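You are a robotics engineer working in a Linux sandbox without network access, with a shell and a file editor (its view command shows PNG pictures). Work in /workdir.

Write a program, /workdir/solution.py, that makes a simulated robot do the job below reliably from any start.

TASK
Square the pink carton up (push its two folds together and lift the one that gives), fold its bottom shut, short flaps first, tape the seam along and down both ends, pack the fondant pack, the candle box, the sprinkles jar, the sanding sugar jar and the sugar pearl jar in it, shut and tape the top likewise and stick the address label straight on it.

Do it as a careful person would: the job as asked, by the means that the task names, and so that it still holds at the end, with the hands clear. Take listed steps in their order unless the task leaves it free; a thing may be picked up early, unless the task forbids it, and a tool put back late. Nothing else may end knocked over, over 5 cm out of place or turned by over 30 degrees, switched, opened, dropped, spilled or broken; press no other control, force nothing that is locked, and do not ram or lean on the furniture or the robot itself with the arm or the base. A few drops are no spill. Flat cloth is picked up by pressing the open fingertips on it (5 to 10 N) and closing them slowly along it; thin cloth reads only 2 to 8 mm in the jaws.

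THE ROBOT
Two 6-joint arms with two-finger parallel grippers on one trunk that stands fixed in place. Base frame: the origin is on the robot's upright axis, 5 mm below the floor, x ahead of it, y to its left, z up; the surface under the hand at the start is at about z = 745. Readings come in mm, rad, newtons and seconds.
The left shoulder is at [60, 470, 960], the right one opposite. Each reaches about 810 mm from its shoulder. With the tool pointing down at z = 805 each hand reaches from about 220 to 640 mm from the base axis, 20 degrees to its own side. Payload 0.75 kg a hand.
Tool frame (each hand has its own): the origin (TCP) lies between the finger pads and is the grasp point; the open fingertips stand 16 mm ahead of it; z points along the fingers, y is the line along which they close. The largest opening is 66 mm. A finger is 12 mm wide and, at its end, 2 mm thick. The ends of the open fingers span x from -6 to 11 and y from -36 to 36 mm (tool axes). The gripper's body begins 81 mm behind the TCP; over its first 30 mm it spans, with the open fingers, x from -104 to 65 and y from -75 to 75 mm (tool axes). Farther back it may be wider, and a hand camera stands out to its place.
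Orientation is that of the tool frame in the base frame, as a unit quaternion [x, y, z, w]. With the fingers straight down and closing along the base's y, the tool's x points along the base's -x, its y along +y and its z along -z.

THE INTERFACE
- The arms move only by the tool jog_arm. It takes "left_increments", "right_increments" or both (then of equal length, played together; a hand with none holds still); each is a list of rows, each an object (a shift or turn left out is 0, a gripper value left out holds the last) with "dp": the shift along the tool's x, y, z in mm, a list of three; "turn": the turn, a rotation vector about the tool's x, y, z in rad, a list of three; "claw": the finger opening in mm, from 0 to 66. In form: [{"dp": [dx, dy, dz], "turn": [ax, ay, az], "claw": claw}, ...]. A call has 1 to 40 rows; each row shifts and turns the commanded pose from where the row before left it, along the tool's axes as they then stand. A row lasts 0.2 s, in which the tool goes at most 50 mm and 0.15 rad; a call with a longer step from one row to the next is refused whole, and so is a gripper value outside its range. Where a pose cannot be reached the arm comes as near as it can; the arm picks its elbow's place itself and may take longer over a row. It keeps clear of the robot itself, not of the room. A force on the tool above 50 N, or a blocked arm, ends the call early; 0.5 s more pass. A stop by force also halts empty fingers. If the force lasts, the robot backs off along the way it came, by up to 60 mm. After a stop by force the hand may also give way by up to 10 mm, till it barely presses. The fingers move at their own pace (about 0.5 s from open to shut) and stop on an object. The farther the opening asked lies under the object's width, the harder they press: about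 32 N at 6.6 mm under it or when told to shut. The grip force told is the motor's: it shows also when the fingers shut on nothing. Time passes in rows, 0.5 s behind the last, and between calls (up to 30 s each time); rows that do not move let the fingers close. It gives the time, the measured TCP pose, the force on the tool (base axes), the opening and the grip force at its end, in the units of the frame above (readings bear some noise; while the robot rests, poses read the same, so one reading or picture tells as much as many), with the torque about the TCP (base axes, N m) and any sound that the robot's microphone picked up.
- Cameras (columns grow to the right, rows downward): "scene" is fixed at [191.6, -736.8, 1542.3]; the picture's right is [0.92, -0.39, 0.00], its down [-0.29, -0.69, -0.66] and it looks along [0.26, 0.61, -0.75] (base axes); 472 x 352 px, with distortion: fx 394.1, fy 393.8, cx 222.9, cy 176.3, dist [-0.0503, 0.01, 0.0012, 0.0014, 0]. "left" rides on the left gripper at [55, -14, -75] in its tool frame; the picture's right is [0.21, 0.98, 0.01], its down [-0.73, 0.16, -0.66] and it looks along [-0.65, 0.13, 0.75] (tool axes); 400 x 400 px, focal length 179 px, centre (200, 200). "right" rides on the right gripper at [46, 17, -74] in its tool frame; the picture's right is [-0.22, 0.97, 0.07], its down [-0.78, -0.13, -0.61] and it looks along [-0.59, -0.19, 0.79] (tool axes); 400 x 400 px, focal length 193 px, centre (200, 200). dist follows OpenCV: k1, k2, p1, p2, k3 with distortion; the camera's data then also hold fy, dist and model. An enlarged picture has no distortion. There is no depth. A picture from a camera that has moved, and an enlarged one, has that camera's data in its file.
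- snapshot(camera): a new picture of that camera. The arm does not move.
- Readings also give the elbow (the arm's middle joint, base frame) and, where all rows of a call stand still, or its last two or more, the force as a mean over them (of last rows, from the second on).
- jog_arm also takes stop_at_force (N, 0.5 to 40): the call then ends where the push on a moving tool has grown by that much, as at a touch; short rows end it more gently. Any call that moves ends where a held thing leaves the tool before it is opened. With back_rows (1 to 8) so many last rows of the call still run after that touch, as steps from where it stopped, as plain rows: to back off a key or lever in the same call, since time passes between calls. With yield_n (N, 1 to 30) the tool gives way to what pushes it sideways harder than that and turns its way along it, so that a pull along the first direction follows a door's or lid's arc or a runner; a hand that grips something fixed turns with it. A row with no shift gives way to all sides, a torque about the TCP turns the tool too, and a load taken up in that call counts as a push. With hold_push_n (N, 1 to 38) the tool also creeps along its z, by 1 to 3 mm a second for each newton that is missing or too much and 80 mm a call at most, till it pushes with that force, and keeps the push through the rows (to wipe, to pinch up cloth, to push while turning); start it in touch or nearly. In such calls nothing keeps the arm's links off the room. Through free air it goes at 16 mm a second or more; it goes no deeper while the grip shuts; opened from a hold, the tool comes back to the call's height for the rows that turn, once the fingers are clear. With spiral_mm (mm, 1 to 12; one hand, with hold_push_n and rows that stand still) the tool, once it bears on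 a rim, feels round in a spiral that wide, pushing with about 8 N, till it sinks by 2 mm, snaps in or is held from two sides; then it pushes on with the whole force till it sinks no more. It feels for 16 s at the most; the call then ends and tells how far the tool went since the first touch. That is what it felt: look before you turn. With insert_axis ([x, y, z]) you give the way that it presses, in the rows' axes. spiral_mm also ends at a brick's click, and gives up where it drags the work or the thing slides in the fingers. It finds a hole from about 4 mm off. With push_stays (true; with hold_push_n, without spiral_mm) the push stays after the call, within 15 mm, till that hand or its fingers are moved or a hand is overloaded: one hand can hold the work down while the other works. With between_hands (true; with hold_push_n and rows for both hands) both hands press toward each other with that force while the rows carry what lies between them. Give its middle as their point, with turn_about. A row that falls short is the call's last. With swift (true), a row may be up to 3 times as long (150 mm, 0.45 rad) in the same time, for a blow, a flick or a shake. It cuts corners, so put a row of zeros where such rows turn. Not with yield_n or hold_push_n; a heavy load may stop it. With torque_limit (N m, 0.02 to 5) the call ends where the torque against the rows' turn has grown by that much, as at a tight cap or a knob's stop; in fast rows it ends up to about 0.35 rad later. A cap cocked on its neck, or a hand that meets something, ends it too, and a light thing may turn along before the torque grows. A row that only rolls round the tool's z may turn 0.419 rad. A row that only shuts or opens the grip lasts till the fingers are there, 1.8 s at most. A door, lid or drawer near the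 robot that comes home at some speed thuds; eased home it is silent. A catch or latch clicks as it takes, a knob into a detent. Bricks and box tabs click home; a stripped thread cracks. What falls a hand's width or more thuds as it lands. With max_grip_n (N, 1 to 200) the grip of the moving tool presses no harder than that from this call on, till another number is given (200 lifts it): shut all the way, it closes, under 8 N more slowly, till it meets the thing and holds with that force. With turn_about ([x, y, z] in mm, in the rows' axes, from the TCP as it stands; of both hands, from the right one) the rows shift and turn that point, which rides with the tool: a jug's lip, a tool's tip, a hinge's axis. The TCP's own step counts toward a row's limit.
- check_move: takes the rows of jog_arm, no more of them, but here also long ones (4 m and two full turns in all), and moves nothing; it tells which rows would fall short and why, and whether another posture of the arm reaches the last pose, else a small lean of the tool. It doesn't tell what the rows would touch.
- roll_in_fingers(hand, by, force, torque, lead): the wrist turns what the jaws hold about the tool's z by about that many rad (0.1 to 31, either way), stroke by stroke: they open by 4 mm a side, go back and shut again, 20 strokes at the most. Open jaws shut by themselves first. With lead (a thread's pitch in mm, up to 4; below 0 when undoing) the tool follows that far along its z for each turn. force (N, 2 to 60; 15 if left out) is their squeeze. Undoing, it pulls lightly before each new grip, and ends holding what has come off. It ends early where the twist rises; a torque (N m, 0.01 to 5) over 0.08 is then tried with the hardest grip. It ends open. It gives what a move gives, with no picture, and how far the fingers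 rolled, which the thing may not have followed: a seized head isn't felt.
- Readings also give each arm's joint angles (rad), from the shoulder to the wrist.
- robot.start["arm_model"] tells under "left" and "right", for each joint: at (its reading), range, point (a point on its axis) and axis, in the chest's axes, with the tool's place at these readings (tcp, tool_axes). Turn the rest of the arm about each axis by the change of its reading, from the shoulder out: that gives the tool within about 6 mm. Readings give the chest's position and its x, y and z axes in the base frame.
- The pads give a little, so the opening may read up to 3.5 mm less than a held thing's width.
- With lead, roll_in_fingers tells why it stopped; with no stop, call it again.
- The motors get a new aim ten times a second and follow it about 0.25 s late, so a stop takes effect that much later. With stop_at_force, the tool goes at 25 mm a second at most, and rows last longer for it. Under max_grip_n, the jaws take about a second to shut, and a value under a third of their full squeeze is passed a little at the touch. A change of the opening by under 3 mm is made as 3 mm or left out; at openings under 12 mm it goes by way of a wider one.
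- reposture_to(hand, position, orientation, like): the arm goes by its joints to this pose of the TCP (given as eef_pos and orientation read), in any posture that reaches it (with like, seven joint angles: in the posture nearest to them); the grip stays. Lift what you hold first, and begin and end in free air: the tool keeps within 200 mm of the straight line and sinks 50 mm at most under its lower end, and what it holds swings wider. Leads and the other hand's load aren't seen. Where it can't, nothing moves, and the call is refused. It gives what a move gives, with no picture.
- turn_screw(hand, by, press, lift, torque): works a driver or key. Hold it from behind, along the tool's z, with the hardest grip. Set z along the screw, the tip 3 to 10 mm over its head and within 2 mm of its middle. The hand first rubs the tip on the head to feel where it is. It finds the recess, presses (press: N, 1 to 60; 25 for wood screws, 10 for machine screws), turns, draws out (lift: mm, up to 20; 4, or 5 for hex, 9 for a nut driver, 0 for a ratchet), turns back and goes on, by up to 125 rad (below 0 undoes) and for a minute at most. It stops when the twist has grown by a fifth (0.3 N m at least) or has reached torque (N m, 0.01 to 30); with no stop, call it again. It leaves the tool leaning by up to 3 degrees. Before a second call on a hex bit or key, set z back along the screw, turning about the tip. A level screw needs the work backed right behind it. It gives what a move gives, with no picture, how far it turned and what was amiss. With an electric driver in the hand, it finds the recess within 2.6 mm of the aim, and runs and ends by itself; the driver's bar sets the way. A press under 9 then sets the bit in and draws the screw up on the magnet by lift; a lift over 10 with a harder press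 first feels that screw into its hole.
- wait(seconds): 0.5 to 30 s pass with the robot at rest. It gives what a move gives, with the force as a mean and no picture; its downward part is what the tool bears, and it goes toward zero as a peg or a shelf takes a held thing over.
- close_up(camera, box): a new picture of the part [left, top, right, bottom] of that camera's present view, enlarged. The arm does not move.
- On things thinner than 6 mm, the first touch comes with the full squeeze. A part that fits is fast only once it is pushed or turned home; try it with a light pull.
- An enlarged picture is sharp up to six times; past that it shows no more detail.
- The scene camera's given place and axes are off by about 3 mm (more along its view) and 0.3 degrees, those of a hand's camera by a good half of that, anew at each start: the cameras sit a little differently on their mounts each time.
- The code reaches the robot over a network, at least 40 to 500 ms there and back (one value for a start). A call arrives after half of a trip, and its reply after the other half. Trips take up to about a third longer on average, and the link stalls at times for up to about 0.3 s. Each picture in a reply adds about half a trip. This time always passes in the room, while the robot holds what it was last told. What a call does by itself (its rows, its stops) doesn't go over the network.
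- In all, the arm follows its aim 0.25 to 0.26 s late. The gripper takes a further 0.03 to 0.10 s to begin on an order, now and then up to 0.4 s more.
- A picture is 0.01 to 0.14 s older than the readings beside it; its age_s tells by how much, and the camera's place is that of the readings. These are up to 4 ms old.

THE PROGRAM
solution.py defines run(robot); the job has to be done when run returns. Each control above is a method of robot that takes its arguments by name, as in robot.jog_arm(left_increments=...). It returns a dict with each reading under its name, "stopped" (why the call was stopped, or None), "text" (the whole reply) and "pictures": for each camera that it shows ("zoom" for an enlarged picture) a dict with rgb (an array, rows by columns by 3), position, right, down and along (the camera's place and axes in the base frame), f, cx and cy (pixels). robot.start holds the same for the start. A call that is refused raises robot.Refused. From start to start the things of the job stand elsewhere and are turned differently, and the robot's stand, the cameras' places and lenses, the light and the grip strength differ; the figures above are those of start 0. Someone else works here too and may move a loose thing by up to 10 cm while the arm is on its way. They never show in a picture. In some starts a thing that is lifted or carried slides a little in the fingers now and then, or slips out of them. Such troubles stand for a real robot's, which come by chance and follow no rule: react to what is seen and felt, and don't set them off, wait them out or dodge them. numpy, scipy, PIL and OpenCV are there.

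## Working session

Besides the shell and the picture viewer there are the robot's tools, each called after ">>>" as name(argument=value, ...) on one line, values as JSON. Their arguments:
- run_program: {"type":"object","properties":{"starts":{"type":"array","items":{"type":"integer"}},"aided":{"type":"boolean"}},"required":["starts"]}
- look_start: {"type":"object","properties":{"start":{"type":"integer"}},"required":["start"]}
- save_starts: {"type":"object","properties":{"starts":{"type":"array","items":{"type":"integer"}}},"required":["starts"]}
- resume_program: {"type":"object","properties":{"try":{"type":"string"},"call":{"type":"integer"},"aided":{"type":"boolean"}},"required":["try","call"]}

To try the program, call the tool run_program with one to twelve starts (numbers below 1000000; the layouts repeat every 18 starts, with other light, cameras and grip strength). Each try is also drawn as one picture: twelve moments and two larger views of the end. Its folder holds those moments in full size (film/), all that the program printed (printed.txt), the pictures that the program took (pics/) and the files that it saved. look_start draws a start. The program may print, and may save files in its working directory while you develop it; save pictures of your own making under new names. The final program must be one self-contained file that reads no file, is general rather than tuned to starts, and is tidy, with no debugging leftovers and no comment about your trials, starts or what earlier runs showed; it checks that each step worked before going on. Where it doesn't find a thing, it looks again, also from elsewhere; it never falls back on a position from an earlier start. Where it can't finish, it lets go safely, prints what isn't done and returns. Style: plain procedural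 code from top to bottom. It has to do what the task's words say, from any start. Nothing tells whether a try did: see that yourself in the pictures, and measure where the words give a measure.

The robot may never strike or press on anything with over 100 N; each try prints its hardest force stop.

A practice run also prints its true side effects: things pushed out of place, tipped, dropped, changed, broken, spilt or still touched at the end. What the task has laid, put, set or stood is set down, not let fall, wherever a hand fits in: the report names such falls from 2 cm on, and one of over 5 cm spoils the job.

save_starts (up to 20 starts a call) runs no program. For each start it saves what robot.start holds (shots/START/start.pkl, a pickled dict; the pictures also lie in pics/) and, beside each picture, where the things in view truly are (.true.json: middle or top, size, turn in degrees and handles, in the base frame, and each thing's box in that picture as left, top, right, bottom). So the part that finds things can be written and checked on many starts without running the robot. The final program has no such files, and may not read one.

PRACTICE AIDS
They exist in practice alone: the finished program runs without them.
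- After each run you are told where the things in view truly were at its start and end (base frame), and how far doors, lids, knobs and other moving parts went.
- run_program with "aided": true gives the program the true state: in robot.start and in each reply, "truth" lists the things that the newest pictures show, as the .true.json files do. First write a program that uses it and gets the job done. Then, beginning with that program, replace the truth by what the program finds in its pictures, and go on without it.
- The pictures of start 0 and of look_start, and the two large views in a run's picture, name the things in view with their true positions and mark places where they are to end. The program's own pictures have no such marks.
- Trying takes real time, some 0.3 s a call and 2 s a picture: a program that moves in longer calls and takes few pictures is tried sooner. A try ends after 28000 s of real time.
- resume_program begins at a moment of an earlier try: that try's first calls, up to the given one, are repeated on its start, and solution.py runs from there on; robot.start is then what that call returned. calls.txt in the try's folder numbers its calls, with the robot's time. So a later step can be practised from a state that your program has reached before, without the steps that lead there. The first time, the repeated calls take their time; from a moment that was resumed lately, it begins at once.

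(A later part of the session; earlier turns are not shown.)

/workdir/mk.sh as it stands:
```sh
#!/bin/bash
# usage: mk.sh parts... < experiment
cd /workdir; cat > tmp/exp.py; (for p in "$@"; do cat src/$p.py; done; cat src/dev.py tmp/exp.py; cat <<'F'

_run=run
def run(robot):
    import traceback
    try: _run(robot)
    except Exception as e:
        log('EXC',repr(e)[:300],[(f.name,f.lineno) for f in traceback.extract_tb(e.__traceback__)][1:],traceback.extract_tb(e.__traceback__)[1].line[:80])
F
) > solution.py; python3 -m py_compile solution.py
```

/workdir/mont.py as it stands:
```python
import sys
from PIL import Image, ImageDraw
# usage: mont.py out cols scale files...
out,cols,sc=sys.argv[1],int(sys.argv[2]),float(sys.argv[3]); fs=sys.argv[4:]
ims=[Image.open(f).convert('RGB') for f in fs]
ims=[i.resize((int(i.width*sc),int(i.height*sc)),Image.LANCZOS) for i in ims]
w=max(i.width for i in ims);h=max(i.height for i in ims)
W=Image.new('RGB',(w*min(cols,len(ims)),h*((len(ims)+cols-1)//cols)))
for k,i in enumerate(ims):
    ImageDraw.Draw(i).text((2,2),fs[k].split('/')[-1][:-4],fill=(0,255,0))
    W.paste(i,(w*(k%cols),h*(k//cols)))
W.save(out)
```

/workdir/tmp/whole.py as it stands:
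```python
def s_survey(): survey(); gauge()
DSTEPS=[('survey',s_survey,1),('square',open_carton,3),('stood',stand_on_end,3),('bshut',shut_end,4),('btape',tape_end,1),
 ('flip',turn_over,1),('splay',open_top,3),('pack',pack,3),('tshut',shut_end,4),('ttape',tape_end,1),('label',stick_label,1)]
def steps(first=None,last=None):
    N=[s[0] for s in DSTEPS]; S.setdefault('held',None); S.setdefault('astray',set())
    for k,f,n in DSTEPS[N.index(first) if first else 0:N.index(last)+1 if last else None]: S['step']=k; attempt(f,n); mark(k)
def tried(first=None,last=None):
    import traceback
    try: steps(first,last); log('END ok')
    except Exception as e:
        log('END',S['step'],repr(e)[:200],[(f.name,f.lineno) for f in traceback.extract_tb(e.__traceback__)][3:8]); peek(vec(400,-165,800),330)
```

```bash
cd /workdir && cat src/things.py
```

```text
# ---------------------------------------------------------------- finding the things on the table

PINK = (0.32, 0.06)     # the carton's tint in a camera without a colour cast
# The colour, shape, usual size and spread of the size of each thing.
KINDS = {"leaflet": ("white", "sheet", (40, 420, 2), (0.01, 0.01, 0.01)),
         "label": ("white", "sheet", (114, 76, 74.5), (0.01, 0.01, 1)), "gun": ("blue", "gun", (128, 20, 43.5), (0.01, 0.01, 0.01)),
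         "fondant pack": ("green", "box", (76, 45, 32), (5, 4, 3)), "candle box": ("yellow", "box", (79, 42, 25), (5, 4, 3)),
         "red jar": ("red", "jar", (45, 45, 69), (3, 0.01, 6)), "blue jar": ("blue", "jar", (45, 45, 69), (3, 0.01, 6)),
         "white jar": ("white", "jar", (45, 45, 69), (3, 0.01, 6))}


def closed(mask):
    return cv2.morphologyEx(np.uint8(mask), cv2.MORPH_CLOSE, np.ones((5, 5)))


def hulls(mask):
    filled = mask.copy()
    for patch in cv2.findContours(closed(mask), cv2.RETR_LIST, cv2.CHAIN_APPROX_SIMPLE)[0]:
        cv2.fillConvexPoly(filled, cv2.convexHull(patch), 1)
    return filled


def coloured(view, colour):
    """Where a picture shows a colour, with the white print on a pack. The carton's pink tells the camera's colour cast."""
    cast = S["pink"][view["camera"]] - PINK
    red, blue = np.moveaxis(view["tint"] - cast, -1, 0)
    wood = S["wood"][view["camera"]] - cast
    masks = {"red": (red > 0.62) & (blue > -0.3), "blue": blue - red > 0.4, "green": (red < -0.1) & (blue < -0.1),
             "yellow": (np.abs(red - 0.1) < 0.18) & (blue < min(wood[1] - 0.22, -0.6)),
             "white": (np.hypot(red, blue) < 0.12) & (view["light"] > 0.8 * S["bright"][view["camera"]])}
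    mask, white = np.uint8(masks[colour] & (view["light"] > 55)), closed(masks["white"])
    if colour in ("green", "yellow"):
        count, labels = cv2.connectedComponents(white)
        within = np.bincount(labels.ravel(), hulls(mask).ravel(), count) / np.bincount(labels.ravel())
        mask = hulls(mask | swollen(white & (within[labels] > 0.2), 2 if view["camera"] in HANDS else 1))
    return np.float32(white if colour == "white" else mask)


def not_table(view):
    """Where a picture shows something else than the table, the carton and the robot."""
    plain = likeness(view, S["wood"][view["camera"]], (0.09, 0.15)) + pink(view, 0.05)
    return np.float32(closed((plain < 0.3) | (coloured(view, "red") + coloured(view, "blue") > 0)))


def papers(view):
    """Where a picture shows the leaflet and the label, unless something stands before them."""
    leaflet = S["things"]["leaflet"]
    face = leaflet["centre"] + vec((0, 1, 1), (0, -1, 1), (0, -1, -1), (0, 1, -1)) * (leaflet["size"] / 2 + 8) @ leaflet["axes"].T
    return swollen(covered(view, np.vstack([[face], thing_faces("sheet", *S["seen"]["label"])])), 2)


def prisms(shape, length, width, height):
    """The parts of a thing that bear its colour: each one's outline from above, its foot and its top."""
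    square, circle = vec((1, 1), (-1, 1), (-1, -1), (1, -1)) / 2, 0.51 * np.array([heading(deg)[:2] for deg in range(0, 360, 30)])
    return {"sheet": [(square * (length, width), height - 0.2, height)], "box": [(square * (length, width), 0, height)],
            "jar": [(circle * length, height - 14, height)],
            "lying jar": [(square * (length, width * c), height * (1 - s) / 2, height * (1 + s) / 2)
                          for c, s, _ in map(heading, (15, 45, 75))],
            "gun": [(square * (length, width) + (4, 0), 14.5, height), (circle * 75 + (132, 27), 54, 55)]}[shape]


def thing_faces(shape, x, y, yaw, *size):
    faces = []
    for ring, foot, top in prisms(shape, *size):
        low, high = np.insert(ring, 2, foot, 1), np.insert(ring, 2, top, 1)
        faces += [(low[i - 1], low[i], high[i], high[i - 1]) for i in range(len(ring))]
        faces += [(high[i], high[i + 1], high[-i - 2], high[-i - 1]) for i in range(len(ring) // 2 - 1)]
    return np.array(faces) @ spin(UP, yaw).T + (x, y, S["table"])


def shape_of(name, size):
    return "lying jar" if "jar" in name and size[0] > size[2] else KINDS[name][1]


def note(name, numbers):
    """Keep a thing's place, turn and size, and the room that it takes. A lying jar's turn points to its lid."""
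    shape = shape_of(name, numbers[3:])
    numbers[2] = numbers[2] if shape in ("gun", "lying jar") else wrap(numbers[2], 180)
    numbers[4] = numbers[3] if shape == "jar" else numbers[4]
    S["seen"][name] = numbers
    foot, axes, (length, width, height) = vec(*numbers[:2], S["table"]), spin(UP, numbers[2]), numbers[3:]
    middle, size = {"leaflet": ((50, 0, 130), (10, 420, 297)), "label": ((14, 0, 37.5), (142, 120, 75)),
                    "gun": ((132, 27, 29), (112, 112, 58))}.get(name, ((0, 0, height / 2), (length + 1.5, width + 1.5, height)))
    S["things"][name] = block(foot + axes @ middle, axes @ spin(vec(0, 1, 0), 26 * (name == "leaflet")), size, shape in ("jar", "gun"))
    S["things"][name]["lying"] = shape == "lying jar"
    if name == "gun":
        S["things"]["handle"] = block(foot + 29 * UP, axes, (122, 22, 30))
        S["things"]["roller"] = block(foot + axes @ (195, -25, 29), axes, (105, 45, 58))


def likeliest(name, views, maps, size, allowed):
    """The likeliest of the allowed places for a thing: how well it fits, its x and y, and its turn."""
    shape = shape_of(name, size)
    grid = plan_grid(S["table"] + (size[2] / 2 if shape == "lying jar" else size[2] - 3))
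    hidden = [(blackish(view) | (pink(view) > 0.5) & ("height" in S)) & (name != "label") for view in views]
    plans = np.array([sample(np.where(behind & (shown == 0), np.nan, shown), project(view, grid))
                      for view, shown, behind in zip(views, maps, hidden)])
    plan, places = np.float32(np.nansum(plans, 0) / np.maximum(np.isfinite(plans).sum(0) + 0.2, min(len(views) / 2, 2.2))), []
    for yaw in range(-90, {"jar": -89, "gun": 270}.get(shape, 90), 10):
        body = np.zeros((101, 101), np.uint8)
        for ring, _, _ in prisms(shape, *size):
            cv2.fillConvexPoly(body, np.int32(400 + 2 * ring @ spin(UP, yaw)[1::-1, :2].T), 1, shift=3)
        border = swollen(body, 4) & ~swollen(body, 1)
        score = allowed * cv2.filter2D(plan, -1, np.float32(body / body.sum() - border / border.sum()), borderType=cv2.BORDER_CONSTANT)
        places.append((score.max(), *grid.reshape(-1, 3)[score.argmax(), :2], yaw))
    return max(places)


def sides(name):
    """A thing's length, width and height on each of the sides that it may have come to rest on."""
    small, middle, large = np.sort(S["seen"][name][3:])
    return {"jar": [(small, middle, large), (large, middle, small)],
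            "box": [(large, middle, small), (large, small, middle)]}.get(KINDS[name][1], [S["seen"][name][3:]])


def seek(name, views, within=140, sizes=None):
    """Look for a thing in the views, so far from where it was last seen. Tells whether it was found."""
    colour, _, usual, spread = KINDS[name]
    grid, allowed, found = plan_grid(S["table"] + 15), S["top"].copy(), []
    if name in S["seen"]:
        usual, spread = S["seen"][name][3:], (0.01, 0.01, 0.01)
        allowed &= np.linalg.norm(grid[..., :2] - S["seen"][name][:2], axis=2) < within
    if name != "leaflet" and (colour == "white" or sizes):
        allowed &= gaps(grid + 55 * UP, [S["things"]["leaflet"]]) > 25
    allowed &= gaps(grid, obstacles(name) if "jar" in name else S["carton blocks"]) > 5
    for size in sizes or [usual]:
        shape = shape_of(name, size)
        maps = [not_table(view) if shape == "lying jar" else coloured(view, colour) for view in views]
        if name == "white jar" or shape == "lying jar":
            maps = [np.where(papers(view) & (shown > 0), np.nan, shown) for view, shown in zip(views, maps)]
        score, *place = likeliest(name, views, maps, size, allowed)

        def scene(numbers):
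            faces = thing_faces(shape, *numbers)
            return [(view, faces) for view in views]

        numbers, doubt = fit(scene, np.r_[place, size], np.r_[8, 8, 0.01 if shape == "jar" else 8, spread], maps, (6, 4, 3, 2))
        inside, around = agreement(views, maps, thing_faces(shape, *numbers))
        seen_log(name, numbers, score, doubt, f'{shape} {inside:.2f} {around:.2f}')
        plain = {"jar": score > 0.42 if sizes else score > 0.52 and around < 0.18,
                 "lying jar": inside - around > 0.4}.get(shape, inside > 0.35)
        if (plain or name not in S["seen"]) and score > 0.12 and doubt[:2].max() < 4 + 9 * (name == "leaflet"):
            found.append((inside - around + 0.15 * (shape == "jar"), numbers))
    if found:
        note(name, max(found, key=lambda one: one[0])[1])
        if shape_of(name, S["seen"][name][3:]) == "lying jar":
            find_lid(name, views)
    return bool(found)


def find_lid(name, views):
    """Turn what is noted of a lying jar round if its other end shows more of the lid's colour."""
    thing, hue = S["things"][name], {"red": (1, 0), "blue": (0, 1), "white": (-1, 1)}[KINDS[name][0]]
    ends = lattice((0.32, 0.46, 4), (-0.2, 0.2, 5), (0.45, 0, 1)) * vec([(1, 1, 1)], [(-1, 1, 1)])
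    ends = thing["centre"] + ends * thing["size"] @ thing["axes"].T
    lid, foot = np.array([np.median(sample(np.where(blackish(view), np.nan, view["tint"] @ hue), project(view, ends)), 1)
                          for view in views]).T
    log('lid', 100 * lid, 100 * foot)
    note(name, S["seen"][name] + (0, 0, 180 * (np.nansum(foot - lid) > 0.02), 0, 0, 0))


def look_for(name, hand):
    """Find a thing anew from where the hand is, or else from elsewhere. Tells whether the hand could stay."""
    views, just_found = [snap(hand), snap("scene")], S.pop("found", None) == name
    if seek(name, views):
        if KINDS[name][1] == "box":
            seek(name, [enlarged(views[0], S["things"][name]["centre"], 80)], 40)
        return True
    if not just_found:
        search(name)
    return just_found


def search(name):
    """Look all over the table for a thing that has been moved or has fallen."""
    travel(**{hand: aloft(hand, *aimed(hand), 250) for hand in HANDS})
    stand_back()
    for hand in ("right",) if name == "gun" else HANDS:
        views = []
        for x, y in ((300, 330), (420, 200), (260, 40), (380, 60)):
            place = vec(x, SIDE[hand] * y - 170 * (hand == "right"), S["table"])
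            travel(**{hand: onto(hand, looking(place + 330 * UP, place + (100, 0, 0), 0))})
            views.append(snap(hand))
        stand_back([hand])
        if seek(name, views + [snap("scene")], 2000, sides(name)):
            S["found"] = name
            return
    raise Failed(f"the {name} is not to be seen")


def find_table(views):
    """Note the table's tint, and which points of the plan lie on the table."""
    grid, plans = plan_grid(S["table"]), []
    S["wood"], S["bright"] = {}, {}
    for camera in S["pink"]:
        own = [view for view in views if view["camera"] == camera]
        seen = np.vstack([sample(np.dstack([view["tint"], view["light"], pink(view)]), project(view, grid[45:110:2, 60:270:2]))
                          for view in own])
        S["wood"][camera], S["bright"][camera] = np.median(seen[seen[..., 3] < 0.3][:, :2], 0), np.median(seen[seen[..., 3] > 0.7][:, 2])
        plans += [sample(pink(view) + likeness(view, S["wood"][camera], (0.07, 0.12)), project(view, grid)) for view in own]
    bare = np.nansum(plans, 0) / (np.isfinite(plans).sum(0) + 0.5) > 0.45
    _, labels, stats, _ = cv2.connectedComponentsWithStats(swollen(~swollen(~bare, 3), 3).astype(np.uint8))
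    top = np.zeros(bare.shape, np.uint8)
    cv2.fillConvexPoly(top, cv2.convexHull(cv2.findNonZero(np.uint8(labels == 1 + stats[1:, 4].argmax()))), 1)
    S["top"] = top > 0
    S["edge"] = grid[S["top"] & (np.abs(grid[..., 1] - WORK_Y) < 30)][:, 0].min()


def on_table(points):
    """How far the points lie inside the table's edge."""
    inside = 4 * cv2.distanceTransform(np.uint8(S["top"]), cv2.DIST_L2, 5)
    return np.nan_to_num(sample(inside, (points[None, :, 1::-1] - plan_grid(0)[0, 0, 1::-1]) / 4)[0])


def survey():
    """Calibrate, and find the things on the table; if one is not found, look round again from higher up."""
    for higher in (0, 15, 30):
        begin(S["robot"], S["reading"])
        views, S["flat"] = calibrate(look_round(higher))
        for hand in HANDS:
            S["aim"][hand] = S["aim"][hand] + S["offset"][hand]
            S["command"][hand] = S["command"][hand][0] + S["base"][hand], S["command"][hand][1]
        find_table(views)
        S.update({"seen": {}, "things": {}, "carton blocks": []})
        inside, around = agreement(views, [pink(view) for view in views], flat_faces(*S["flat"], S["table"]))
        log('calibration', round(inside, 2), round(around, 2))
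        missing = "carton" if inside - around < 0.4 else next((name for name in KINDS if not seek(name, views)), None)
        if not missing:
            return choose_work_place(175)
    raise Failed(f"the {missing} is not to be seen")
```

```bash
cd /workdir && cat tmp/ld.py; ls runs/156_start122/pics | grep png | tr '\n' ' '; echo; cat src/survey.py; cat src/dev.py | head -120
```

```text
import os,sys,glob; os.chdir('/tmp')
exec(open('/workdir/solution.py').read())
log=print
def load(run,tag):
    global D,REC
    D=min(glob.glob(f'/workdir/runs/{run}*'),key=len); n,st,tr=pickle.load(open(f'{D}/state_{tag}.pkl','rb')); S.update(st); TR.clear(); TR.update(tr)
    S['robot']=type('R',(),{'n':n}); REC={}
    with open(D+'/rec.pkl','rb') as f:
        while True:
            try: r=pickle.load(f)
            except EOFError: break
            REC[r[0]]=r
def at(n):
    k=max(k for k in REC if k<=n and 'left_eef_pos' in REC[k][3]); S['reading']=REC[k][3]; S['robot'].n=n
    for k in sorted(REC):
        if k<=n:
            for t in REC[k][3].get('truth') or []: t['n']=k; TR[t['name'].replace('pink carton ','')]=t
def view(n):
    at(n); (c,p),=REC[n][3]['pics'].items()
    return as_view(c,dict(p,rgb=cv2.imread(f'{D}/p{n:04d}.png')[:,:,::-1].copy()))
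000_left.png 000_right.png 000_scene.png 003_left.png 004_right.png 005_scene.png 007_left.png 008_right.png 011_left.png 012_right.png 015_left.png 016_right.png 018_left.png 019_right.png 022_left.png 023_right.png 026_left.png 027_right.png 029_left.png 030_right.png 033_left.png 034_right.png 036_left.png 037_right.png 040_left.png 041_right.png 043_left.png 044_right.png 045_scene.png 051_left.png 052_scene.png 053_zoom.png 074_left.png 075_scene.png 076_zoom.png 081_left.png 082_scene.png 083_zoom.png 103_left.png 104_scene.png 105_zoom.png 117_left.png 118_right.png 119_scene.png 127_left.png 128_right.png 129_scene.png 130_left.png 131_right.png 132_scene.png 154_left.png 155_right.png 156_scene.png 157_left.png 158_right.png 159_scene.png 167_left.png 168_right.png 169_scene.png 171_left.png 172_right.png 173_scene.png 179_left.png 180_right.png 181_scene.png 199_left.png 200_right.png 201_scene.png 206_left.png 207_right.png 208_scene.png 211_left.png 212_right.png 213_scene.png 219_left.png 220_right.png 221_scene.png 225_right.png 226_scene.png 232_right.png 249_right.png 251_right.png 279_left.png 280_right.png 281_scene.png 283_right.png 285_right.png 288_left.png 289_right.png 290_scene.png 299_left.png 300_right.png 301_scene.png 303_left.png 304_right.png 305_scene.png 312_left.png 313_right.png 314_scene.png 321_left.png 322_right.png 323_scene.png 328_left.png 329_right.png 330_scene.png 337_left.png 338_right.png 339_scene.png 346_left.png 347_right.png 348_scene.png 350_left.png 351_right.png 352_scene.png 357_left.png 358_right.png 359_scene.png 363_left.png 364_scene.png 365_zoom.png 376_left.png 377_right.png 378_scene.png 381_right.png 382_scene.png 383_zoom.png 393_left.png 394_right.png 395_scene.png 396_right.png 398_left.png 399_right.png 400_scene.png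 404_left.png 405_scene.png 406_zoom.png 417_left.png 418_right.png 419_scene.png 423_right.png 424_scene.png 425_zoom.png 435_left.png 436_right.png 437_scene.png 438_right.png 440_left.png 441_right.png 442_scene.png 446_left.png 447_scene.png 458_left.png 459_right.png 460_scene.png 463_right.png 464_scene.png 474_left.png 475_right.png 476_scene.png 477_right.png 479_left.png 480_right.png 481_scene.png 485_left.png 486_scene.png 497_left.png 498_right.png 499_scene.png 502_right.png 503_scene.png 513_left.png 514_right.png 515_scene.png 516_right.png 518_left.png 519_right.png 520_scene.png 530_left.png 531_right.png 532_scene.png 542_left.png 543_right.png 544_scene.png 


# ---------------------------------------------------------------- the first look round

TABLE = 745.0           # roughly, till it is measured
MIDDLE = (440, -220)
WORK_Y = -165           # where the carton stands while it is shut and packed
# For each hand: the TCP's x, y and height, the spot on the table that it looks at, and its roll.
TOUR = ((((350, 130, 290), (400, 110), 0), ((300, -250, 270), MIDDLE, 0)),
        (((450, 200, 250), (540, 120), 90), ((280, -100, 170), MIDDLE, 30)),
        (((300, 270, 250), (370, 220), -60), ((300, -350, 170), MIDDLE, -30)),
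        (((400, 50, 250), (520, 20), -30), ((250, -300, 270), MIDDLE, -150)),
        (((500, 100, 270), MIDDLE, -120), ((500, -450, 170), MIDDLE, -60)),
        (((450, 100, 270), MIDDLE, -30), ((450, -500, 280), (520, -500), -60)),
        (((500, 100, 270), MIDDLE, 60), ((400, -420, 250), (520, -520), 30)),
        (((250, -150, 270), MIDDLE, -120), ((380, -620, 260), (480, -600), 60)),
        (((250, 100, 270), MIDDLE, 150), ((250, -450, 270), MIDDLE, 120)),
        (((250, 0, 170), MIDDLE, 30), ((250, -500, 270), MIDDLE, 180)),
        (((250, 100, 270), MIDDLE, -90), ((300, -450, 270), MIDDLE, -150)))


def look_round(higher):
    S["mount"] = {camera: np.zeros(6) for camera in HANDS + ("scene",)}
    views = [snap(camera) for camera in S["mount"]]
    for stop in TOUR:
        travel(**{hand: onto(hand, looking(vec(*p) + (TABLE + higher) * UP, vec(*spot, TABLE), roll))
                  for hand, (p, spot, roll) in zip(HANDS, stop)})
        views += [snap(hand) for hand in HANDS]
    return views + [snap("scene")]


def plan_grid(height, step=4.0):
    """Points on a level plane over the part of the table that the hands reach."""
    x, y = np.meshgrid(np.arange(120, 820, step), np.arange(-850, 520, step), indexing="ij")
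    return np.dstack([x, y, np.full_like(x, height)])


def flat_faces(x, y, yaw, table):
    """The flat carton as it is seen from above, its middle at x, y."""
    a, b = heading(yaw), heading(yaw + 90)
    parts = [(-186, -35, -47, 47, 5, 10.5), (-35, 186, -50, 50, 10.5, 10)]
    for s in (1, -1):
        parts += [(-183, -35, 47 * s, 125.5 * s, 5, 10), (-35, 183, 50 * s, 127 * s, 11, 11.5)]
    return np.array([[vec(x, y, table + h) + s * a + t * b for s, t, h in ((s0, t0, h0), (s1, t0, h1), (s1, t1, h1), (s0, t1, h0))]
                     for s0, s1, t0, t1, h0, h1 in parts])


def spot_flat_carton(view):
    """The middle and the turn of the pink oblong on the table, give or take a half turn."""
    grid = plan_grid(TABLE + 8)
    pixels = project(view, grid)
    tint = sample(view["tint"], pixels)
    tint = tint[(np.abs(tint[..., 0] - 0.35) < 0.2) & (sample(view["light"], pixels) > 100)]
    S["pink"] = {"scene": np.median(tint[np.argsort(tint @ (0.5, 1))[-2500:]], 0)}
    score, best = np.nan_to_num(sample(pink(view), pixels) - 0.5), []
    x, y = np.meshgrid(*[4.0 * np.arange(-57, 58)] * 2, indexing="ij")
    for yaw in range(-180, 0, 3):
        a = heading(yaw)
        oblong = (np.abs(x * a[0] + y * a[1]) < 185) & (np.abs(y * a[0] - x * a[1]) < 125)
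        total = cv2.filter2D(score, -1, oblong.astype(np.float32) / oblong.sum(), borderType=cv2.BORDER_CONSTANT)
        best.append((total.max(), *grid.reshape(-1, 3)[total.argmax(), :2], yaw))
    return max(best)[1:]


def calibrate(views):
    """Find the flat carton, the table's height, and how far the joints and the cameras are off their readings."""
    x, y, yaw = spot_flat_carton(views[-1])
    inner = vec(x, y, TABLE) + 0.5 * (rims(flat_faces(x, y, yaw, TABLE)).reshape(1, -1, 3) - (x, y, TABLE))
    for hand in HANDS:
        S["pink"][hand] = np.nanmedian(np.hstack([sample(np.where(view["light"][..., None] > 100, view["tint"], np.nan),
                                                         project(view, inner))
                                                  for view in views if view["camera"] == hand])[0], 0)
    maps = [pink(view) for view in views]

    def scene(numbers):
        S["offset"], S["base"] = dict(zip(HANDS, numbers[4:16].reshape(2, 6))), dict(zip(HANDS, numbers[16:22].reshape(2, 3)))
        S["mount"] = dict(zip(HANDS + ("scene",), numbers[22:].reshape(3, 6)))
        faces = flat_faces(*numbers[:4])
        return [(placed(view), faces) for view in views]

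    spread = np.r_[15, 15, 4, 10, np.tile(np.radians([1.2, 1, 1, 3, 3, 4]), 2), np.tile([8, 2.5, 3], 2),
                   np.repeat([1.8, 0.003, 1.8, 0.003, 3, 0.005], 3)]
    numbers = fit(scene, np.r_[x, y, yaw, TABLE, np.zeros(36)], spread, maps, (30, 20, 12, 8, 5))[0]
    slit = np.array([[s * heading(numbers[2]) + t * heading(numbers[2] + 90) for s in np.arange(-48, -21)]
                     for t in (-110, -90, -70, 70, 90, 110)])
    depth = []
    for s in (1, -1):
        lines = np.vstack([sample(np.where(blackish(view), np.nan, view["light"]),
                                  project(view, vec(*numbers[:2], numbers[3] + 10) + s * slit)) for view, _ in scene(numbers)])
        depth.append(np.nanmean(np.median(lines, 1) - lines.min(1)))
    yaw += 180 * (depth[1] > depth[0])
    numbers = fit(scene, np.r_[x, y, yaw, TABLE, np.zeros(36)], spread, maps, (30, 20, 12, 8, 5, 4, 3, 2))[0]
    S["table"] = numbers[3]
    return [view for view, _ in scene(numbers)], numbers[:3]

# ================================================================ practice harness
import json, pickle, copy, os, time as _time
np.set_printoptions(precision=1,suppress=True,linewidth=200)
_LOG=open('log.txt','a')
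def log(*a):
    print(*a,file=_LOG); _LOG.flush()
TR={}
from scipy.optimize import least_squares
def force(hand): return np.array(S["reading"][hand + "_wrist_force"], float)
class Dev:
    def __init__(s,robot,n=0):
        s.r=robot; s.n=n; s.start=robot.start; s.Refused=robot.Refused; s.take(robot.start); s.rec=open('rec.pkl','ab')
    def take(s,r):
        if r.get('truth'):
            for t in r['truth']: t['n']=s.n; TR[t['name'].replace('pink carton ','')]=t
    def __getattr__(s,name):
        f=getattr(s.r,name)
        def g(**k):
            r=f(**k); s.n+=1; s.take(r)
            d={a:b for a,b in r.items() if a not in('pictures',)}
            d['pics']={c:{a:b for a,b in p.items() if a!='rgb'} for c,p in r.get('pictures',{}).items()}
            for c,p in r.get('pictures',{}).items():
                cv2.imwrite(f'p{s.n:04d}.png',p['rgb'][:,:,::-1])
            pickle.dump((s.n,name,{a:b for a,b in k.items() if 'incre' not in a},d,copy.deepcopy({k:S.get(k) for k in('command','trim')+STATE})),s.rec); s.rec.flush()
            extra=[l for l in r.get('text','').split('\n') if l and not l.startswith(('time','left_','right_','chest','left joints','right joints','stops so far'))]
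            if extra and name not in('snapshot','close_up'): log(f'  [{s.n}]',' | '.join(extra)[:260])
            return r
        return g
def mark(tag):
    n=S['robot'].n
    pickle.dump((n,{k:v for k,v in S.items() if k!='robot'},TR),open(f'state_{tag}.pkl','wb'))
    log('MARK',tag,'call',n,'t',S['reading']['time'],_time.strftime('%H:%M:%S'))
def dev_begin(robot,run=None,tag=None):
    if run is None:
        S.update(robot=Dev(robot),reading=robot.start); return
    import glob
    n,st,tr=pickle.load(open(sorted(glob.glob(f'/workdir/runs/{run}*/state_{tag}.pkl'),key=len)[0],'rb'))
    TR.update(tr); S.update(st); S['robot']=Dev(robot,n)
    [t.setdefault('lying',False) for t in S['things'].values()]
    for k in STATE: S.setdefault(k,{h:np.zeros(6) for h in HANDS})
    if 'left_eef_pos' in robot.start: S['reading']=robot.start
def rep(tag='',hands=HANDS):
    s=f"[{S['robot'].n}] {tag} t={S['reading']['time']}"
    for h in ([hands] if isinstance(hands,str) else hands):
        s+=f" | {h[0]} p{pose(h)[0].astype(int)} e{(pose(h)[0]-aimed(h)[0]).round().astype(int)} F{force(h).astype(int)} M{(10*moment(h)).round().astype(int)} w{opening(h)}"
    log(s)
def _proj(c,P):
    d=np.asarray(P,float)-c['position']; z=d@c['along']
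    return np.array([c['cx']+c['f']*(d@c['right'])/z,c['cy']+c['f']*(d@c['down'])/z]),c['f']/z
PEEK=False
def peek(P,half=220,tag=''):
    if not PEEK: return
    if 'devcam' not in S: S['devcam']={k:v for k,v in S['robot'].snapshot(camera='scene')['pictures']['scene'].items() if k!='rgb'}
    (u,v),k=_proj(S['devcam'],P); w=min(half*k,235); h=w*0.745
    u=np.clip(u,w,472-w); v=np.clip(v,h,352-h)
    S['robot'].close_up(camera='scene',box=[int(u-w),int(v-h),int(u+w),int(v+h)])
    tell(tag)
def tell(tag=''):
    n=S['robot'].n
    s=' '.join(f"{''.join(w[0] for w in k.split())}={t['now']:.0f}" for k,t in sorted(TR.items(),key=lambda e:e[0].split()[::-1]) if 'now' in t and t['n']==n)
    for k in ("pink carton",):
        t=TR.get(k)
        if t and t['n']==n: s+=f" {k[-6:]}:{np.array(t.get('centre',t.get('top'))).astype(int)} y{t['yaw']:.0f} t{t.get('tilt')}"
    log(f'[{n}] {tag} TRUE',s)
def dev_at(robot,run,n,tag):
    """resume at call n (a picture call, or one followed by another call) of a run"""
    import glob
    dev_begin(robot,run,tag); S['robot'].n=n
    for t in TR.values(): t['n']=min(t['n'],n-1)
    with open(sorted(glob.glob(f'/workdir/runs/{run}*/rec.pkl'),key=len)[0],'rb') as f:
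        while True:
            r=pickle.load(f)
            if r[0]<=n and 'left_eef_pos' in r[3]: S['reading']=r[3]
            if r[0]==n+1: S.update(r[4]); break

OFF6={'left':np.radians([-1,.8,-.7,2.4,.7,-3.7]),'right':np.radians([-1.5,1.4,-1.5,2.7,2.9,4.7])}
def adopt(off=OFF6):
    S['offset']=off; S['aim']={h:joints_for(h,*S['command'][h],joints(h))+off[h] for h in HANDS}; S['lead']={h:np.zeros(6) for h in HANDS}; S['trim']={h:np.zeros(6) for h in HANDS}
def true_carton():
    """origin = centre of the front wall's inner face; axes a,b,n; wall angle"""
    n0=max(t['n'] for k,t in TR.items() if 'flap' in k or 'wall' in k); ts={k:t for k,t in TR.items() if t['n']==n0}
    th=next((t['now'] if k!='back wall' else 180-t['now'] for k,t in ts.items() if 'wall' in k),None)
    if th is None: th=TR['left wall']['now']
    d=vec(np.cos(np.radians(th)),0,np.sin(np.radians(th))); A=[];B=[]
    mid={'front':vec(0,0,0),'back':150*d,'left':vec(-110,0,0)+75*d,'right':vec(110,0,0)+75*d}; nn=vec(d[2],0,-d[0]); o={'front':-UP,'back':UP,'left':-nn,'right':nn}
    for k,t in ts.items():
        w=k.split()
        if w[-1]=='wall': A.append(mid[w[0]]+1.5*o[w[0]]); B.append(t['centre'])
        if k=='pink carton': A.append(-1.5*UP); B.append(t['centre'])
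        if w[-1]=='flap': A.append(mid[w[0]]+1.5*o[w[0]]+vec(0,(1 if w[1]=='top' else -1)*(47 if w[0] in HANDS else 50.5),0)); B.append(t['pivot'])
    A=np.array(A);B=np.array(B); R=Rotation.align_vectors(B-B.mean(0),A-A.mean(0))[0].as_matrix()
    return B.mean(0)-R@A.mean(0),R,th
def frame(end=-1):
    """middle of the long flaps' hinges at the upper end, seam direction (pointing right or ahead), and the direction across"""
    O,F,th=true_carton(); a=unit(F[:,0]*vec(1,1,0)); a*=np.sign(a@vec(1,-1,0))
    return O+F@vec(75*np.cos(np.radians(th)),50.5*np.sign(F[2,1]),75*np.sin(np.radians(th))),a,np.cross(UP,a)
def truth0(st):
    return {t['name'].replace('pink carton ',''):t for c in ('scene','left','right') for t in json.load(open(f'/workdir/shots/{st%18}/pics/000_{c}.true.json'))['things']}
def true_gun():
    """roller middle and gun axes in the right tool's frame"""
    g=TR['blue tape gun']; p,R=pose('right'); H=vec(*g['handles'][0]); G0=R@spin(vec(0,1,0),-10)@np.diag([-1.,1,-1])
    def f(r):
        G=rotmat(r)@G0
        return np.r_[H+G@vec(92.9,16.6,0)-g['centre'],wrap(bearing(G[:,0])-g['yaw'])*np.hypot(*G[:2,0]),np.degrees(np.arccos(G[2,2]))-g['tilt'],.5*(np.abs(G[2])@g['size']-np.diff(g['foot_top_z'])),r]
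    G=rotmat(least_squares(f,vec(.01,.01,0)).x)@G0
    return R.T@(H+S['gauge']+G@vec(232,-33.5,0)-p),R.T@G
def gunrep(C,a,m):
    P,G=true_gun(); p,R=pose('right'); log('   roller',np.array([a,m,UP])@(p+R@P-C),'in hand',(P-ROLLER).round(),np.degrees(rotvec(G@np.diag([-1.,1,-1]))),'lean %.1f'%np.degrees(np.arctan2((R@G)[:,0]@a,-(R@G)[2,0])),'skew %.1f cant %.1f'%(np.degrees((R@G)[:,2]@a),np.degrees((R@G)[2,2])))
def gauge():
    """shift from the true frame to the program's, by the flat carton"""
    O,F,th=true_carton(); S['gauge']=vec(*S['flat'][:2],S['table']+3)-O-75*F[:,0]; log('gauge',S['gauge'])
TN={'fondant pack':'fondant pack','candle box':'candle box','red jar':'sprinkles jar','blue jar':'sanding sugar jar','white jar':'sugar pearl jar','label':'address label','gun':'blue tape gun'}
def seen_log(k,n,score,doubt,agree):
    if 'gauge' not in S or TN.get(k) not in TR: return
    t=TR[TN[k]]; c=vec(*(t['handles'][0] if k=='gun' else t['centre']))+S['gauge']
    log(f"[{S['robot'].n}] seen {k}",n[:3].round(),'err',np.r_[n[:2]-c[:2],0 if 'jar' in k else wrap(n[2]-t['yaw']-90*(k=='label'),180)],f'sc {score:.2f}',doubt[:2],agree)
def carton_log(shape,n,views,inside,around,agree):
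    e=''
    try:
```

```bash
cd /workdir && D=runs/156_start122/pics; python3 mont.py tmp/a.png 4 1 $D/003_left.png $D/007_left.png $D/011_left.png $D/015_left.png $D/051_left.png $D/074_left.png $D/081_left.png $D/103_left.png $D/363_left.png $D/404_left.png $D/446_left.png $D/485_left.png; python3 mont.py tmp/b.png 3 1 $D/005_scene.png $D/045_scene.png $D/052_scene.png $D/075_scene.png $D/082_scene.png $D/104_scene.png $D/119_scene.png $D/364_scene.png $D/544_scene.png; sed -n 40,112p runs/156_start122/calls.txt | tr '\n' ';'; cat $D/007_left.json
```

```text
40 63.5 s jog_arm;41 65.8 s jog_arm;42 69.9 s jog_arm;43 70.0 s snapshot;44 70.1 s snapshot;45 70.3 s close_up;46 71.2 s jog_arm;47 72.6 s jog_arm;48 75.8 s jog_arm;49 77.0 s jog_arm;50 78.0 s jog_arm;51 81.2 s jog_arm;52 82.7 s jog_arm;53 83.5 s reposture_to;54 84.4 s jog_arm;55 86.5 s jog_arm;56 88.3 s jog_arm;57 92.1 s jog_arm;58 94.9 s jog_arm;59 96.0 s jog_arm;60 99.6 s jog_arm;61 99.7 s snapshot;62 99.8 s snapshot;63 100.1 s close_up;64 103.0 s jog_arm;65 104.0 s jog_arm;66 107.6 s jog_arm;67 107.7 s snapshot;68 107.8 s snapshot;69 108.0 s close_up;70 109.1 s jog_arm;71 110.5 s jog_arm;72 113.7 s jog_arm;73 114.8 s jog_arm;74 115.9 s jog_arm;75 118.1 s jog_arm;76 119.5 s jog_arm;77 120.3 s reposture_to;78 121.3 s jog_arm;79 123.5 s jog_arm;80 125.3 s jog_arm;81 129.1 s jog_arm;82 131.9 s jog_arm;83 132.9 s jog_arm;84 136.5 s jog_arm;85 136.6 s snapshot;86 136.7 s snapshot;87 137.0 s close_up;88 138.0 s jog_arm;89 139.4 s jog_arm;90 142.4 s jog_arm;91 143.6 s jog_arm;92 144.6 s jog_arm;93 146.8 s jog_arm;94 148.8 s jog_arm;95 152.6 s jog_arm;96 155.2 s jog_arm;97 155.3 s snapshot;98 155.4 s snapshot;99 155.6 s snapshot;100 159.5 s jog_arm;101 160.7 s jog_arm;102 164.9 s jog_arm;103 167.5 s jog_arm;104 168.3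 s reposture_to;105 171.5 s jog_arm;106 171.6 s snapshot;107 171.8 s snapshot;108 171.9 s snapshot;109 172.2 s snapshot;110 172.3 s snapshot;111 172.4 s snapshot;112 176.4 s jog_arm;{"position": [315.1, 120.2, 1104.3], "right": [-0.1592, 0.9859, 0.0517], "down": [0.9067, 0.1253, 0.4027], "along": [0.3906, 0.111, -0.9138], "f": 176.7, "cx": 200.0, "cy": 200.0, "age_s": 0.032}
```

View /workdir/tmp/a.png

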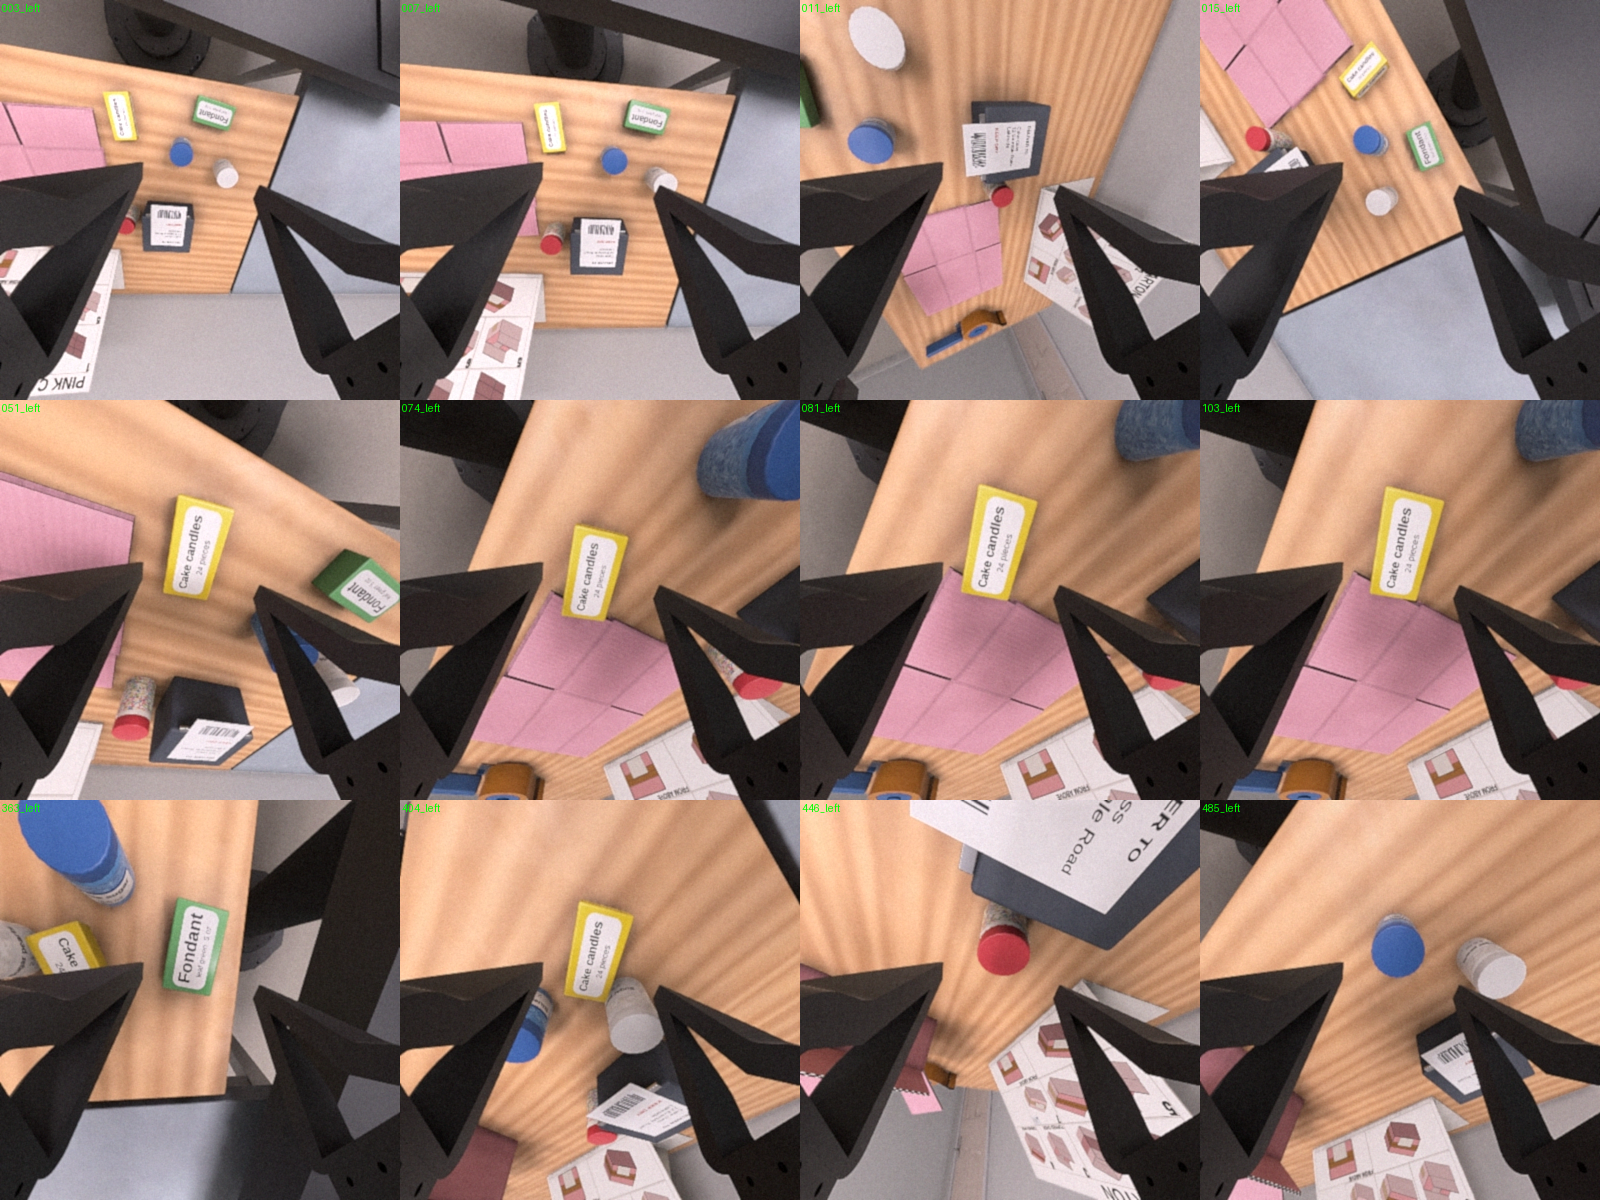

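View /workdir/tmp/b.png

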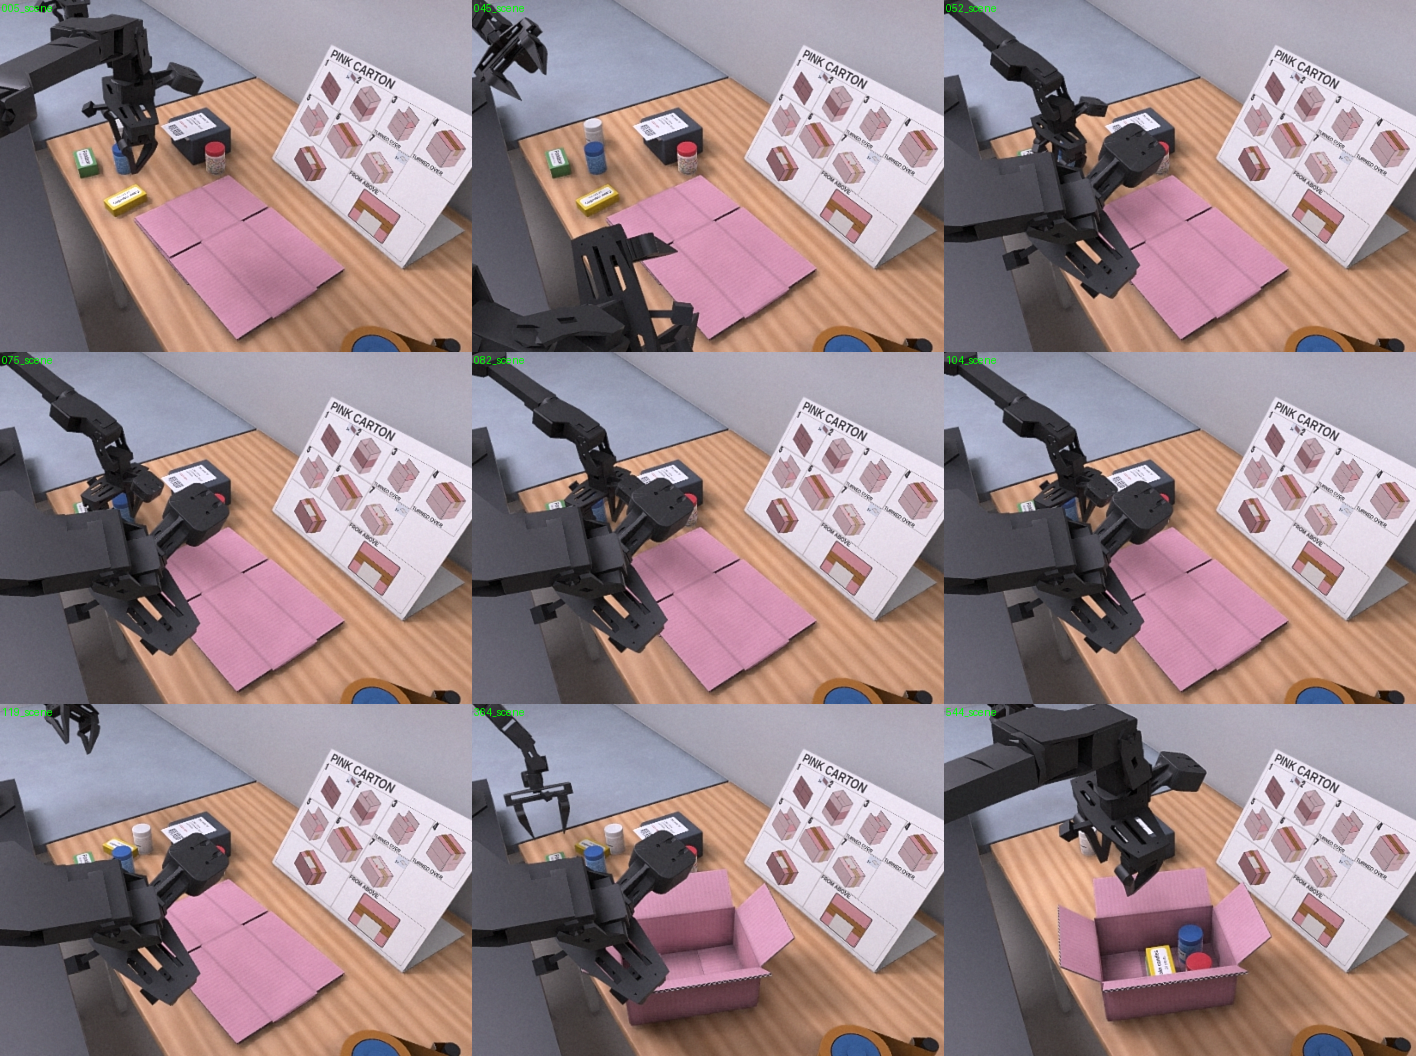

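```bash
cd /workdir && cat all.sh; sed -n 120,220p src/dev.py; cat src/run.py; echo "def run(robot): dev_begin(robot); tried('survey','survey')" | ./all.sh
```

```text
#!/bin/bash
(cat /workdir/tmp/whole.py; cat) | /workdir/mk.sh base room see survey things carton goods flaps open tape flip label run
    try:
        O,F,th=true_carton(); c={'lying_faces':O,'standing_faces':frame()[0]}.get(shape.__name__,O+75*F[:,0])+S['gauge']
        e=np.r_[n[:2]-c[:2],wrap(n[2]-bearing(F[:,0]),180)],round(th)
    except Exception as x: pass
    log(f"[{S['robot'].n}] carton",n.round(),'err',*e,f'in {inside:.2f} out {around:.2f}',agree); tell() if len(n)>4 else 0
    pickle.dump((shape.__name__,n,S.get('height'),[{k:x for k,x in v.items() if k not in('smooth','tint','light')} for v in views],copy.deepcopy(TR)),open(f"v{S['robot'].n:04d}.pkl",'wb'))
    ims=[]
    for v in views:
        im=v['rgb'].copy()
        for ring in project(v,shape(*n)): cv2.polylines(im,[ring.round().astype(np.int32)],True,(0,255,0),1)
        ims.append(cv2.resize(im,(400,400)))
    cv2.imwrite(f"c{S['robot'].n:04d}.png",np.hstack(ims)[:,:,::-1])
def dev_from(robot,run,tag):
    """resume whichever try of the run(s) matches robot.start"""
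    import glob
    best=[]
    for f in glob.glob(f'/workdir/runs/{run}*/state_{tag}.pkl'): best.append(pickle.load(open(f,'rb')))
    def far(b):
        if 'left_eef_pos' in robot.start: return sum(np.abs(np.subtract(b[1]['reading'][h+'_eef_pos'],robot.start[h+'_eef_pos'])).sum() for h in HANDS)
        return 0
    if 'left_eef_pos' not in robot.start and len(best)>1: robot.start=robot.wait(seconds=.5); k=1
    else: k=0
    n,st,tr=min(best,key=far); TR.update(tr); S.update(st); S['robot']=Dev(robot,n+k); [t.setdefault('lying',False) for t in S['things'].values()]
    if 'left_eef_pos' in robot.start: S['reading']=robot.start
def tips():
    C,a,m=S['box']; log('   tips',*[f"{h[0]}{(np.array([a,m,UP])@(pose(h)[0]+pose(h)[1]@vec(0,(opening(h)/2+1)*(-1 if h=='left' else 1),16)-C)).round()} F{(np.array([a,m,UP])@force(h)).round()}" for h in HANDS])
def zoom(cam,P,half=40):
    v=snap(cam); u,w=project(v,P); k=half*v['f']/((P-v['eye'])@v['axes'][:,2]); k=max(k,20); u,w=np.clip([u,w],k,399-k)
    S['robot'].close_up(camera=cam,box=[int(u-k),int(w-k),int(u+k),int(w+k)]); log('zoom',S['robot'].n)
def rp(box):
    C,a,m=box; Mz=pose('right')[1][:,2]@moment('right'); peek(C,240)
    if not PEEK: return log('[%d] Mz %.2f'%(S['robot'].n,Mz))
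    if 'blue tape gun' in TR and 'gauge' in S: C1,a1,m1=frame(); _LOG.write('Mz %.2f moved %s'%(Mz,(np.array([a,m])@(C1+S['gauge']-C)).round())); gunrep(C1+S['gauge'],a1,m1)
def far_view(C=None):
    C,a,m=frame() if C is None else C; P=C+113*a-25*UP
    ws=[looking(C+s*a+k*m+z*UP,P,r) for s,k,z in ((200,-130,40),(180,-130,40),(160,-130,30),(150,-130,30)) for r in (0,30,-30,60,-60,90,-90)]
    travel(right=onto('right',next(w for w in ws if reaches('right',w)))); zoom('right',P,70)

def inside_log(k,thing):
    t=TR.get(TN[k])
    if t and 'gauge' in S:
        C,a,m=carton_box(); c=vec(*t['centre'])+S['gauge']
        log('   inside',k,'true',np.array([a,m,UP])@(c-C),'tilt',t['tilt'],'yaw',t['yaw'],'err',thing['centre']-c,'yaw',round(bearing(thing['axes'][:,0])),thing['size'].round())
def sabotage(seed,names,lo=0.55,hi=1.0):
    """let each of these things fall once, somewhere on its way into the carton"""
    global put
    real=put; rng=np.random.default_rng(seed); todo=list(names)
    def put(hand,name,places,R,height):
        if name in todo and hand=='right' and gaps(places[0][None],S['carton blocks'][:1])[0]<0:
            todo.remove(name); A=aloft(hand,*aimed(hand),height); B=aloft(hand,places[0],R,height); f=min(rng.uniform(lo,hi+.15),1)
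            q=posture(hand,A)*(1-f)+posture(hand,B)*f
            travel(right=[A,way(q=q)]); move(right=[way(claw=66),way()]); log('SABOTAGE',name,round(f,2)); let_go(hand,66)
            t=TR[TN[name]]; C,a,m=carton_box(); log('   fell to',np.array([a,m,UP])@(vec(*t['centre'])+S['gauge']-C),t['tilt'])
            return None
        return real(hand,name,places,R,height)

def topple(seed,names,hands=HANDS):
    """let each of these things fall once soon after it was lifted"""
    global put
    real=put; rng=np.random.default_rng(seed); todo=list(names)
    def put(hand,name,places,R,height):
        if name in todo and hand in hands:
            todo.remove(name); p,Q=aimed(hand)
            ws=[w for w in [aloft(hand,p,spin(heading(rng.uniform(0,360)),42)@Q,100) for _ in range(30)] if reaches(hand,way(p,Q),w)]
            travel(**{hand:ws[0]}); move(**{hand:[way(claw=66),way()]}); log('SABOTAGE',name); move(**{hand:aloft(hand,p,Q,170)}); let_go(hand,66)
            t=TR[TN[name]]; log('   fell to',t['centre'],t['tilt'])
            return None
        return real(hand,name,places,R,height)

def where(e):
    import traceback
    return ' '.join(f.name for f in traceback.extract_tb(e.__traceback__)[2:])


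# ---------------------------------------------------------------- the job

def retreat():
    """Ease off, set down what is held where it was taken from, and draw both hands back."""
    name, holder, p, R = S["held"] or (None,) * 4
    for hand in HANDS:
        take_stock(hand)
        restate(hand)
    for hand in HANDS:
        here, axes = aimed(hand)
        claw = None if hand == holder else min(opening(hand) + 30, 66)
        back = here + 10 * UP - (0 if hand == holder else 20) * axes[:, 2]
        try:
            move(**{hand: [way(claw=claw), way(back), aloft(hand, back, axes, 280 + 150 * (hand == holder and name == "gun"))]}, speed=80)
        except Failed:
            restate(hand)
    stand_back([hand for hand in HANDS if hand != holder])
    if S.pop("gun fell", False):
        recover_gun()
    elif name == "gun":
        return_gun()
    elif name:
        put(holder, name, [p], R, 240)
    stand_back()


def attempt(step, tries):
    """Do a step, anew after a mishap."""
    for left in reversed(range(tries)):
        try:
            return step()
        except Exception as why:
            log('RETRY', step.__name__, repr(why)[:200], where(why)); peek(vec(400, -165, 800), 330)
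            if "work" in S:
                retreat()
            if not left:
                raise


# Each step, and how often it may be tried.
STEPS = (("finding the things", survey, 1), ("squaring the carton up", open_carton, 3), ("standing it on end", stand_on_end, 3),
         ("folding its bottom", shut_end, 4), ("taping its bottom", tape_end, 1), ("turning it over", turn_over, 1),
         ("opening its top", open_top, 3), ("packing the goods", pack, 3), ("folding its top", shut_end, 4),
         ("taping its top", tape_end, 1), ("sticking the label on", stick_label, 1))


def run(robot):
    S.update(robot=robot, reading=robot.start)
    for i, (_, step, tries) in enumerate(STEPS):
        try:
            attempt(step, tries)
        except Exception as why:
            print(f"Stopped: {why}. Not done: {', '.join(name for name, _, _ in STEPS[i:])}.")
            return
    print("The carton is packed, taped and labelled.")
```

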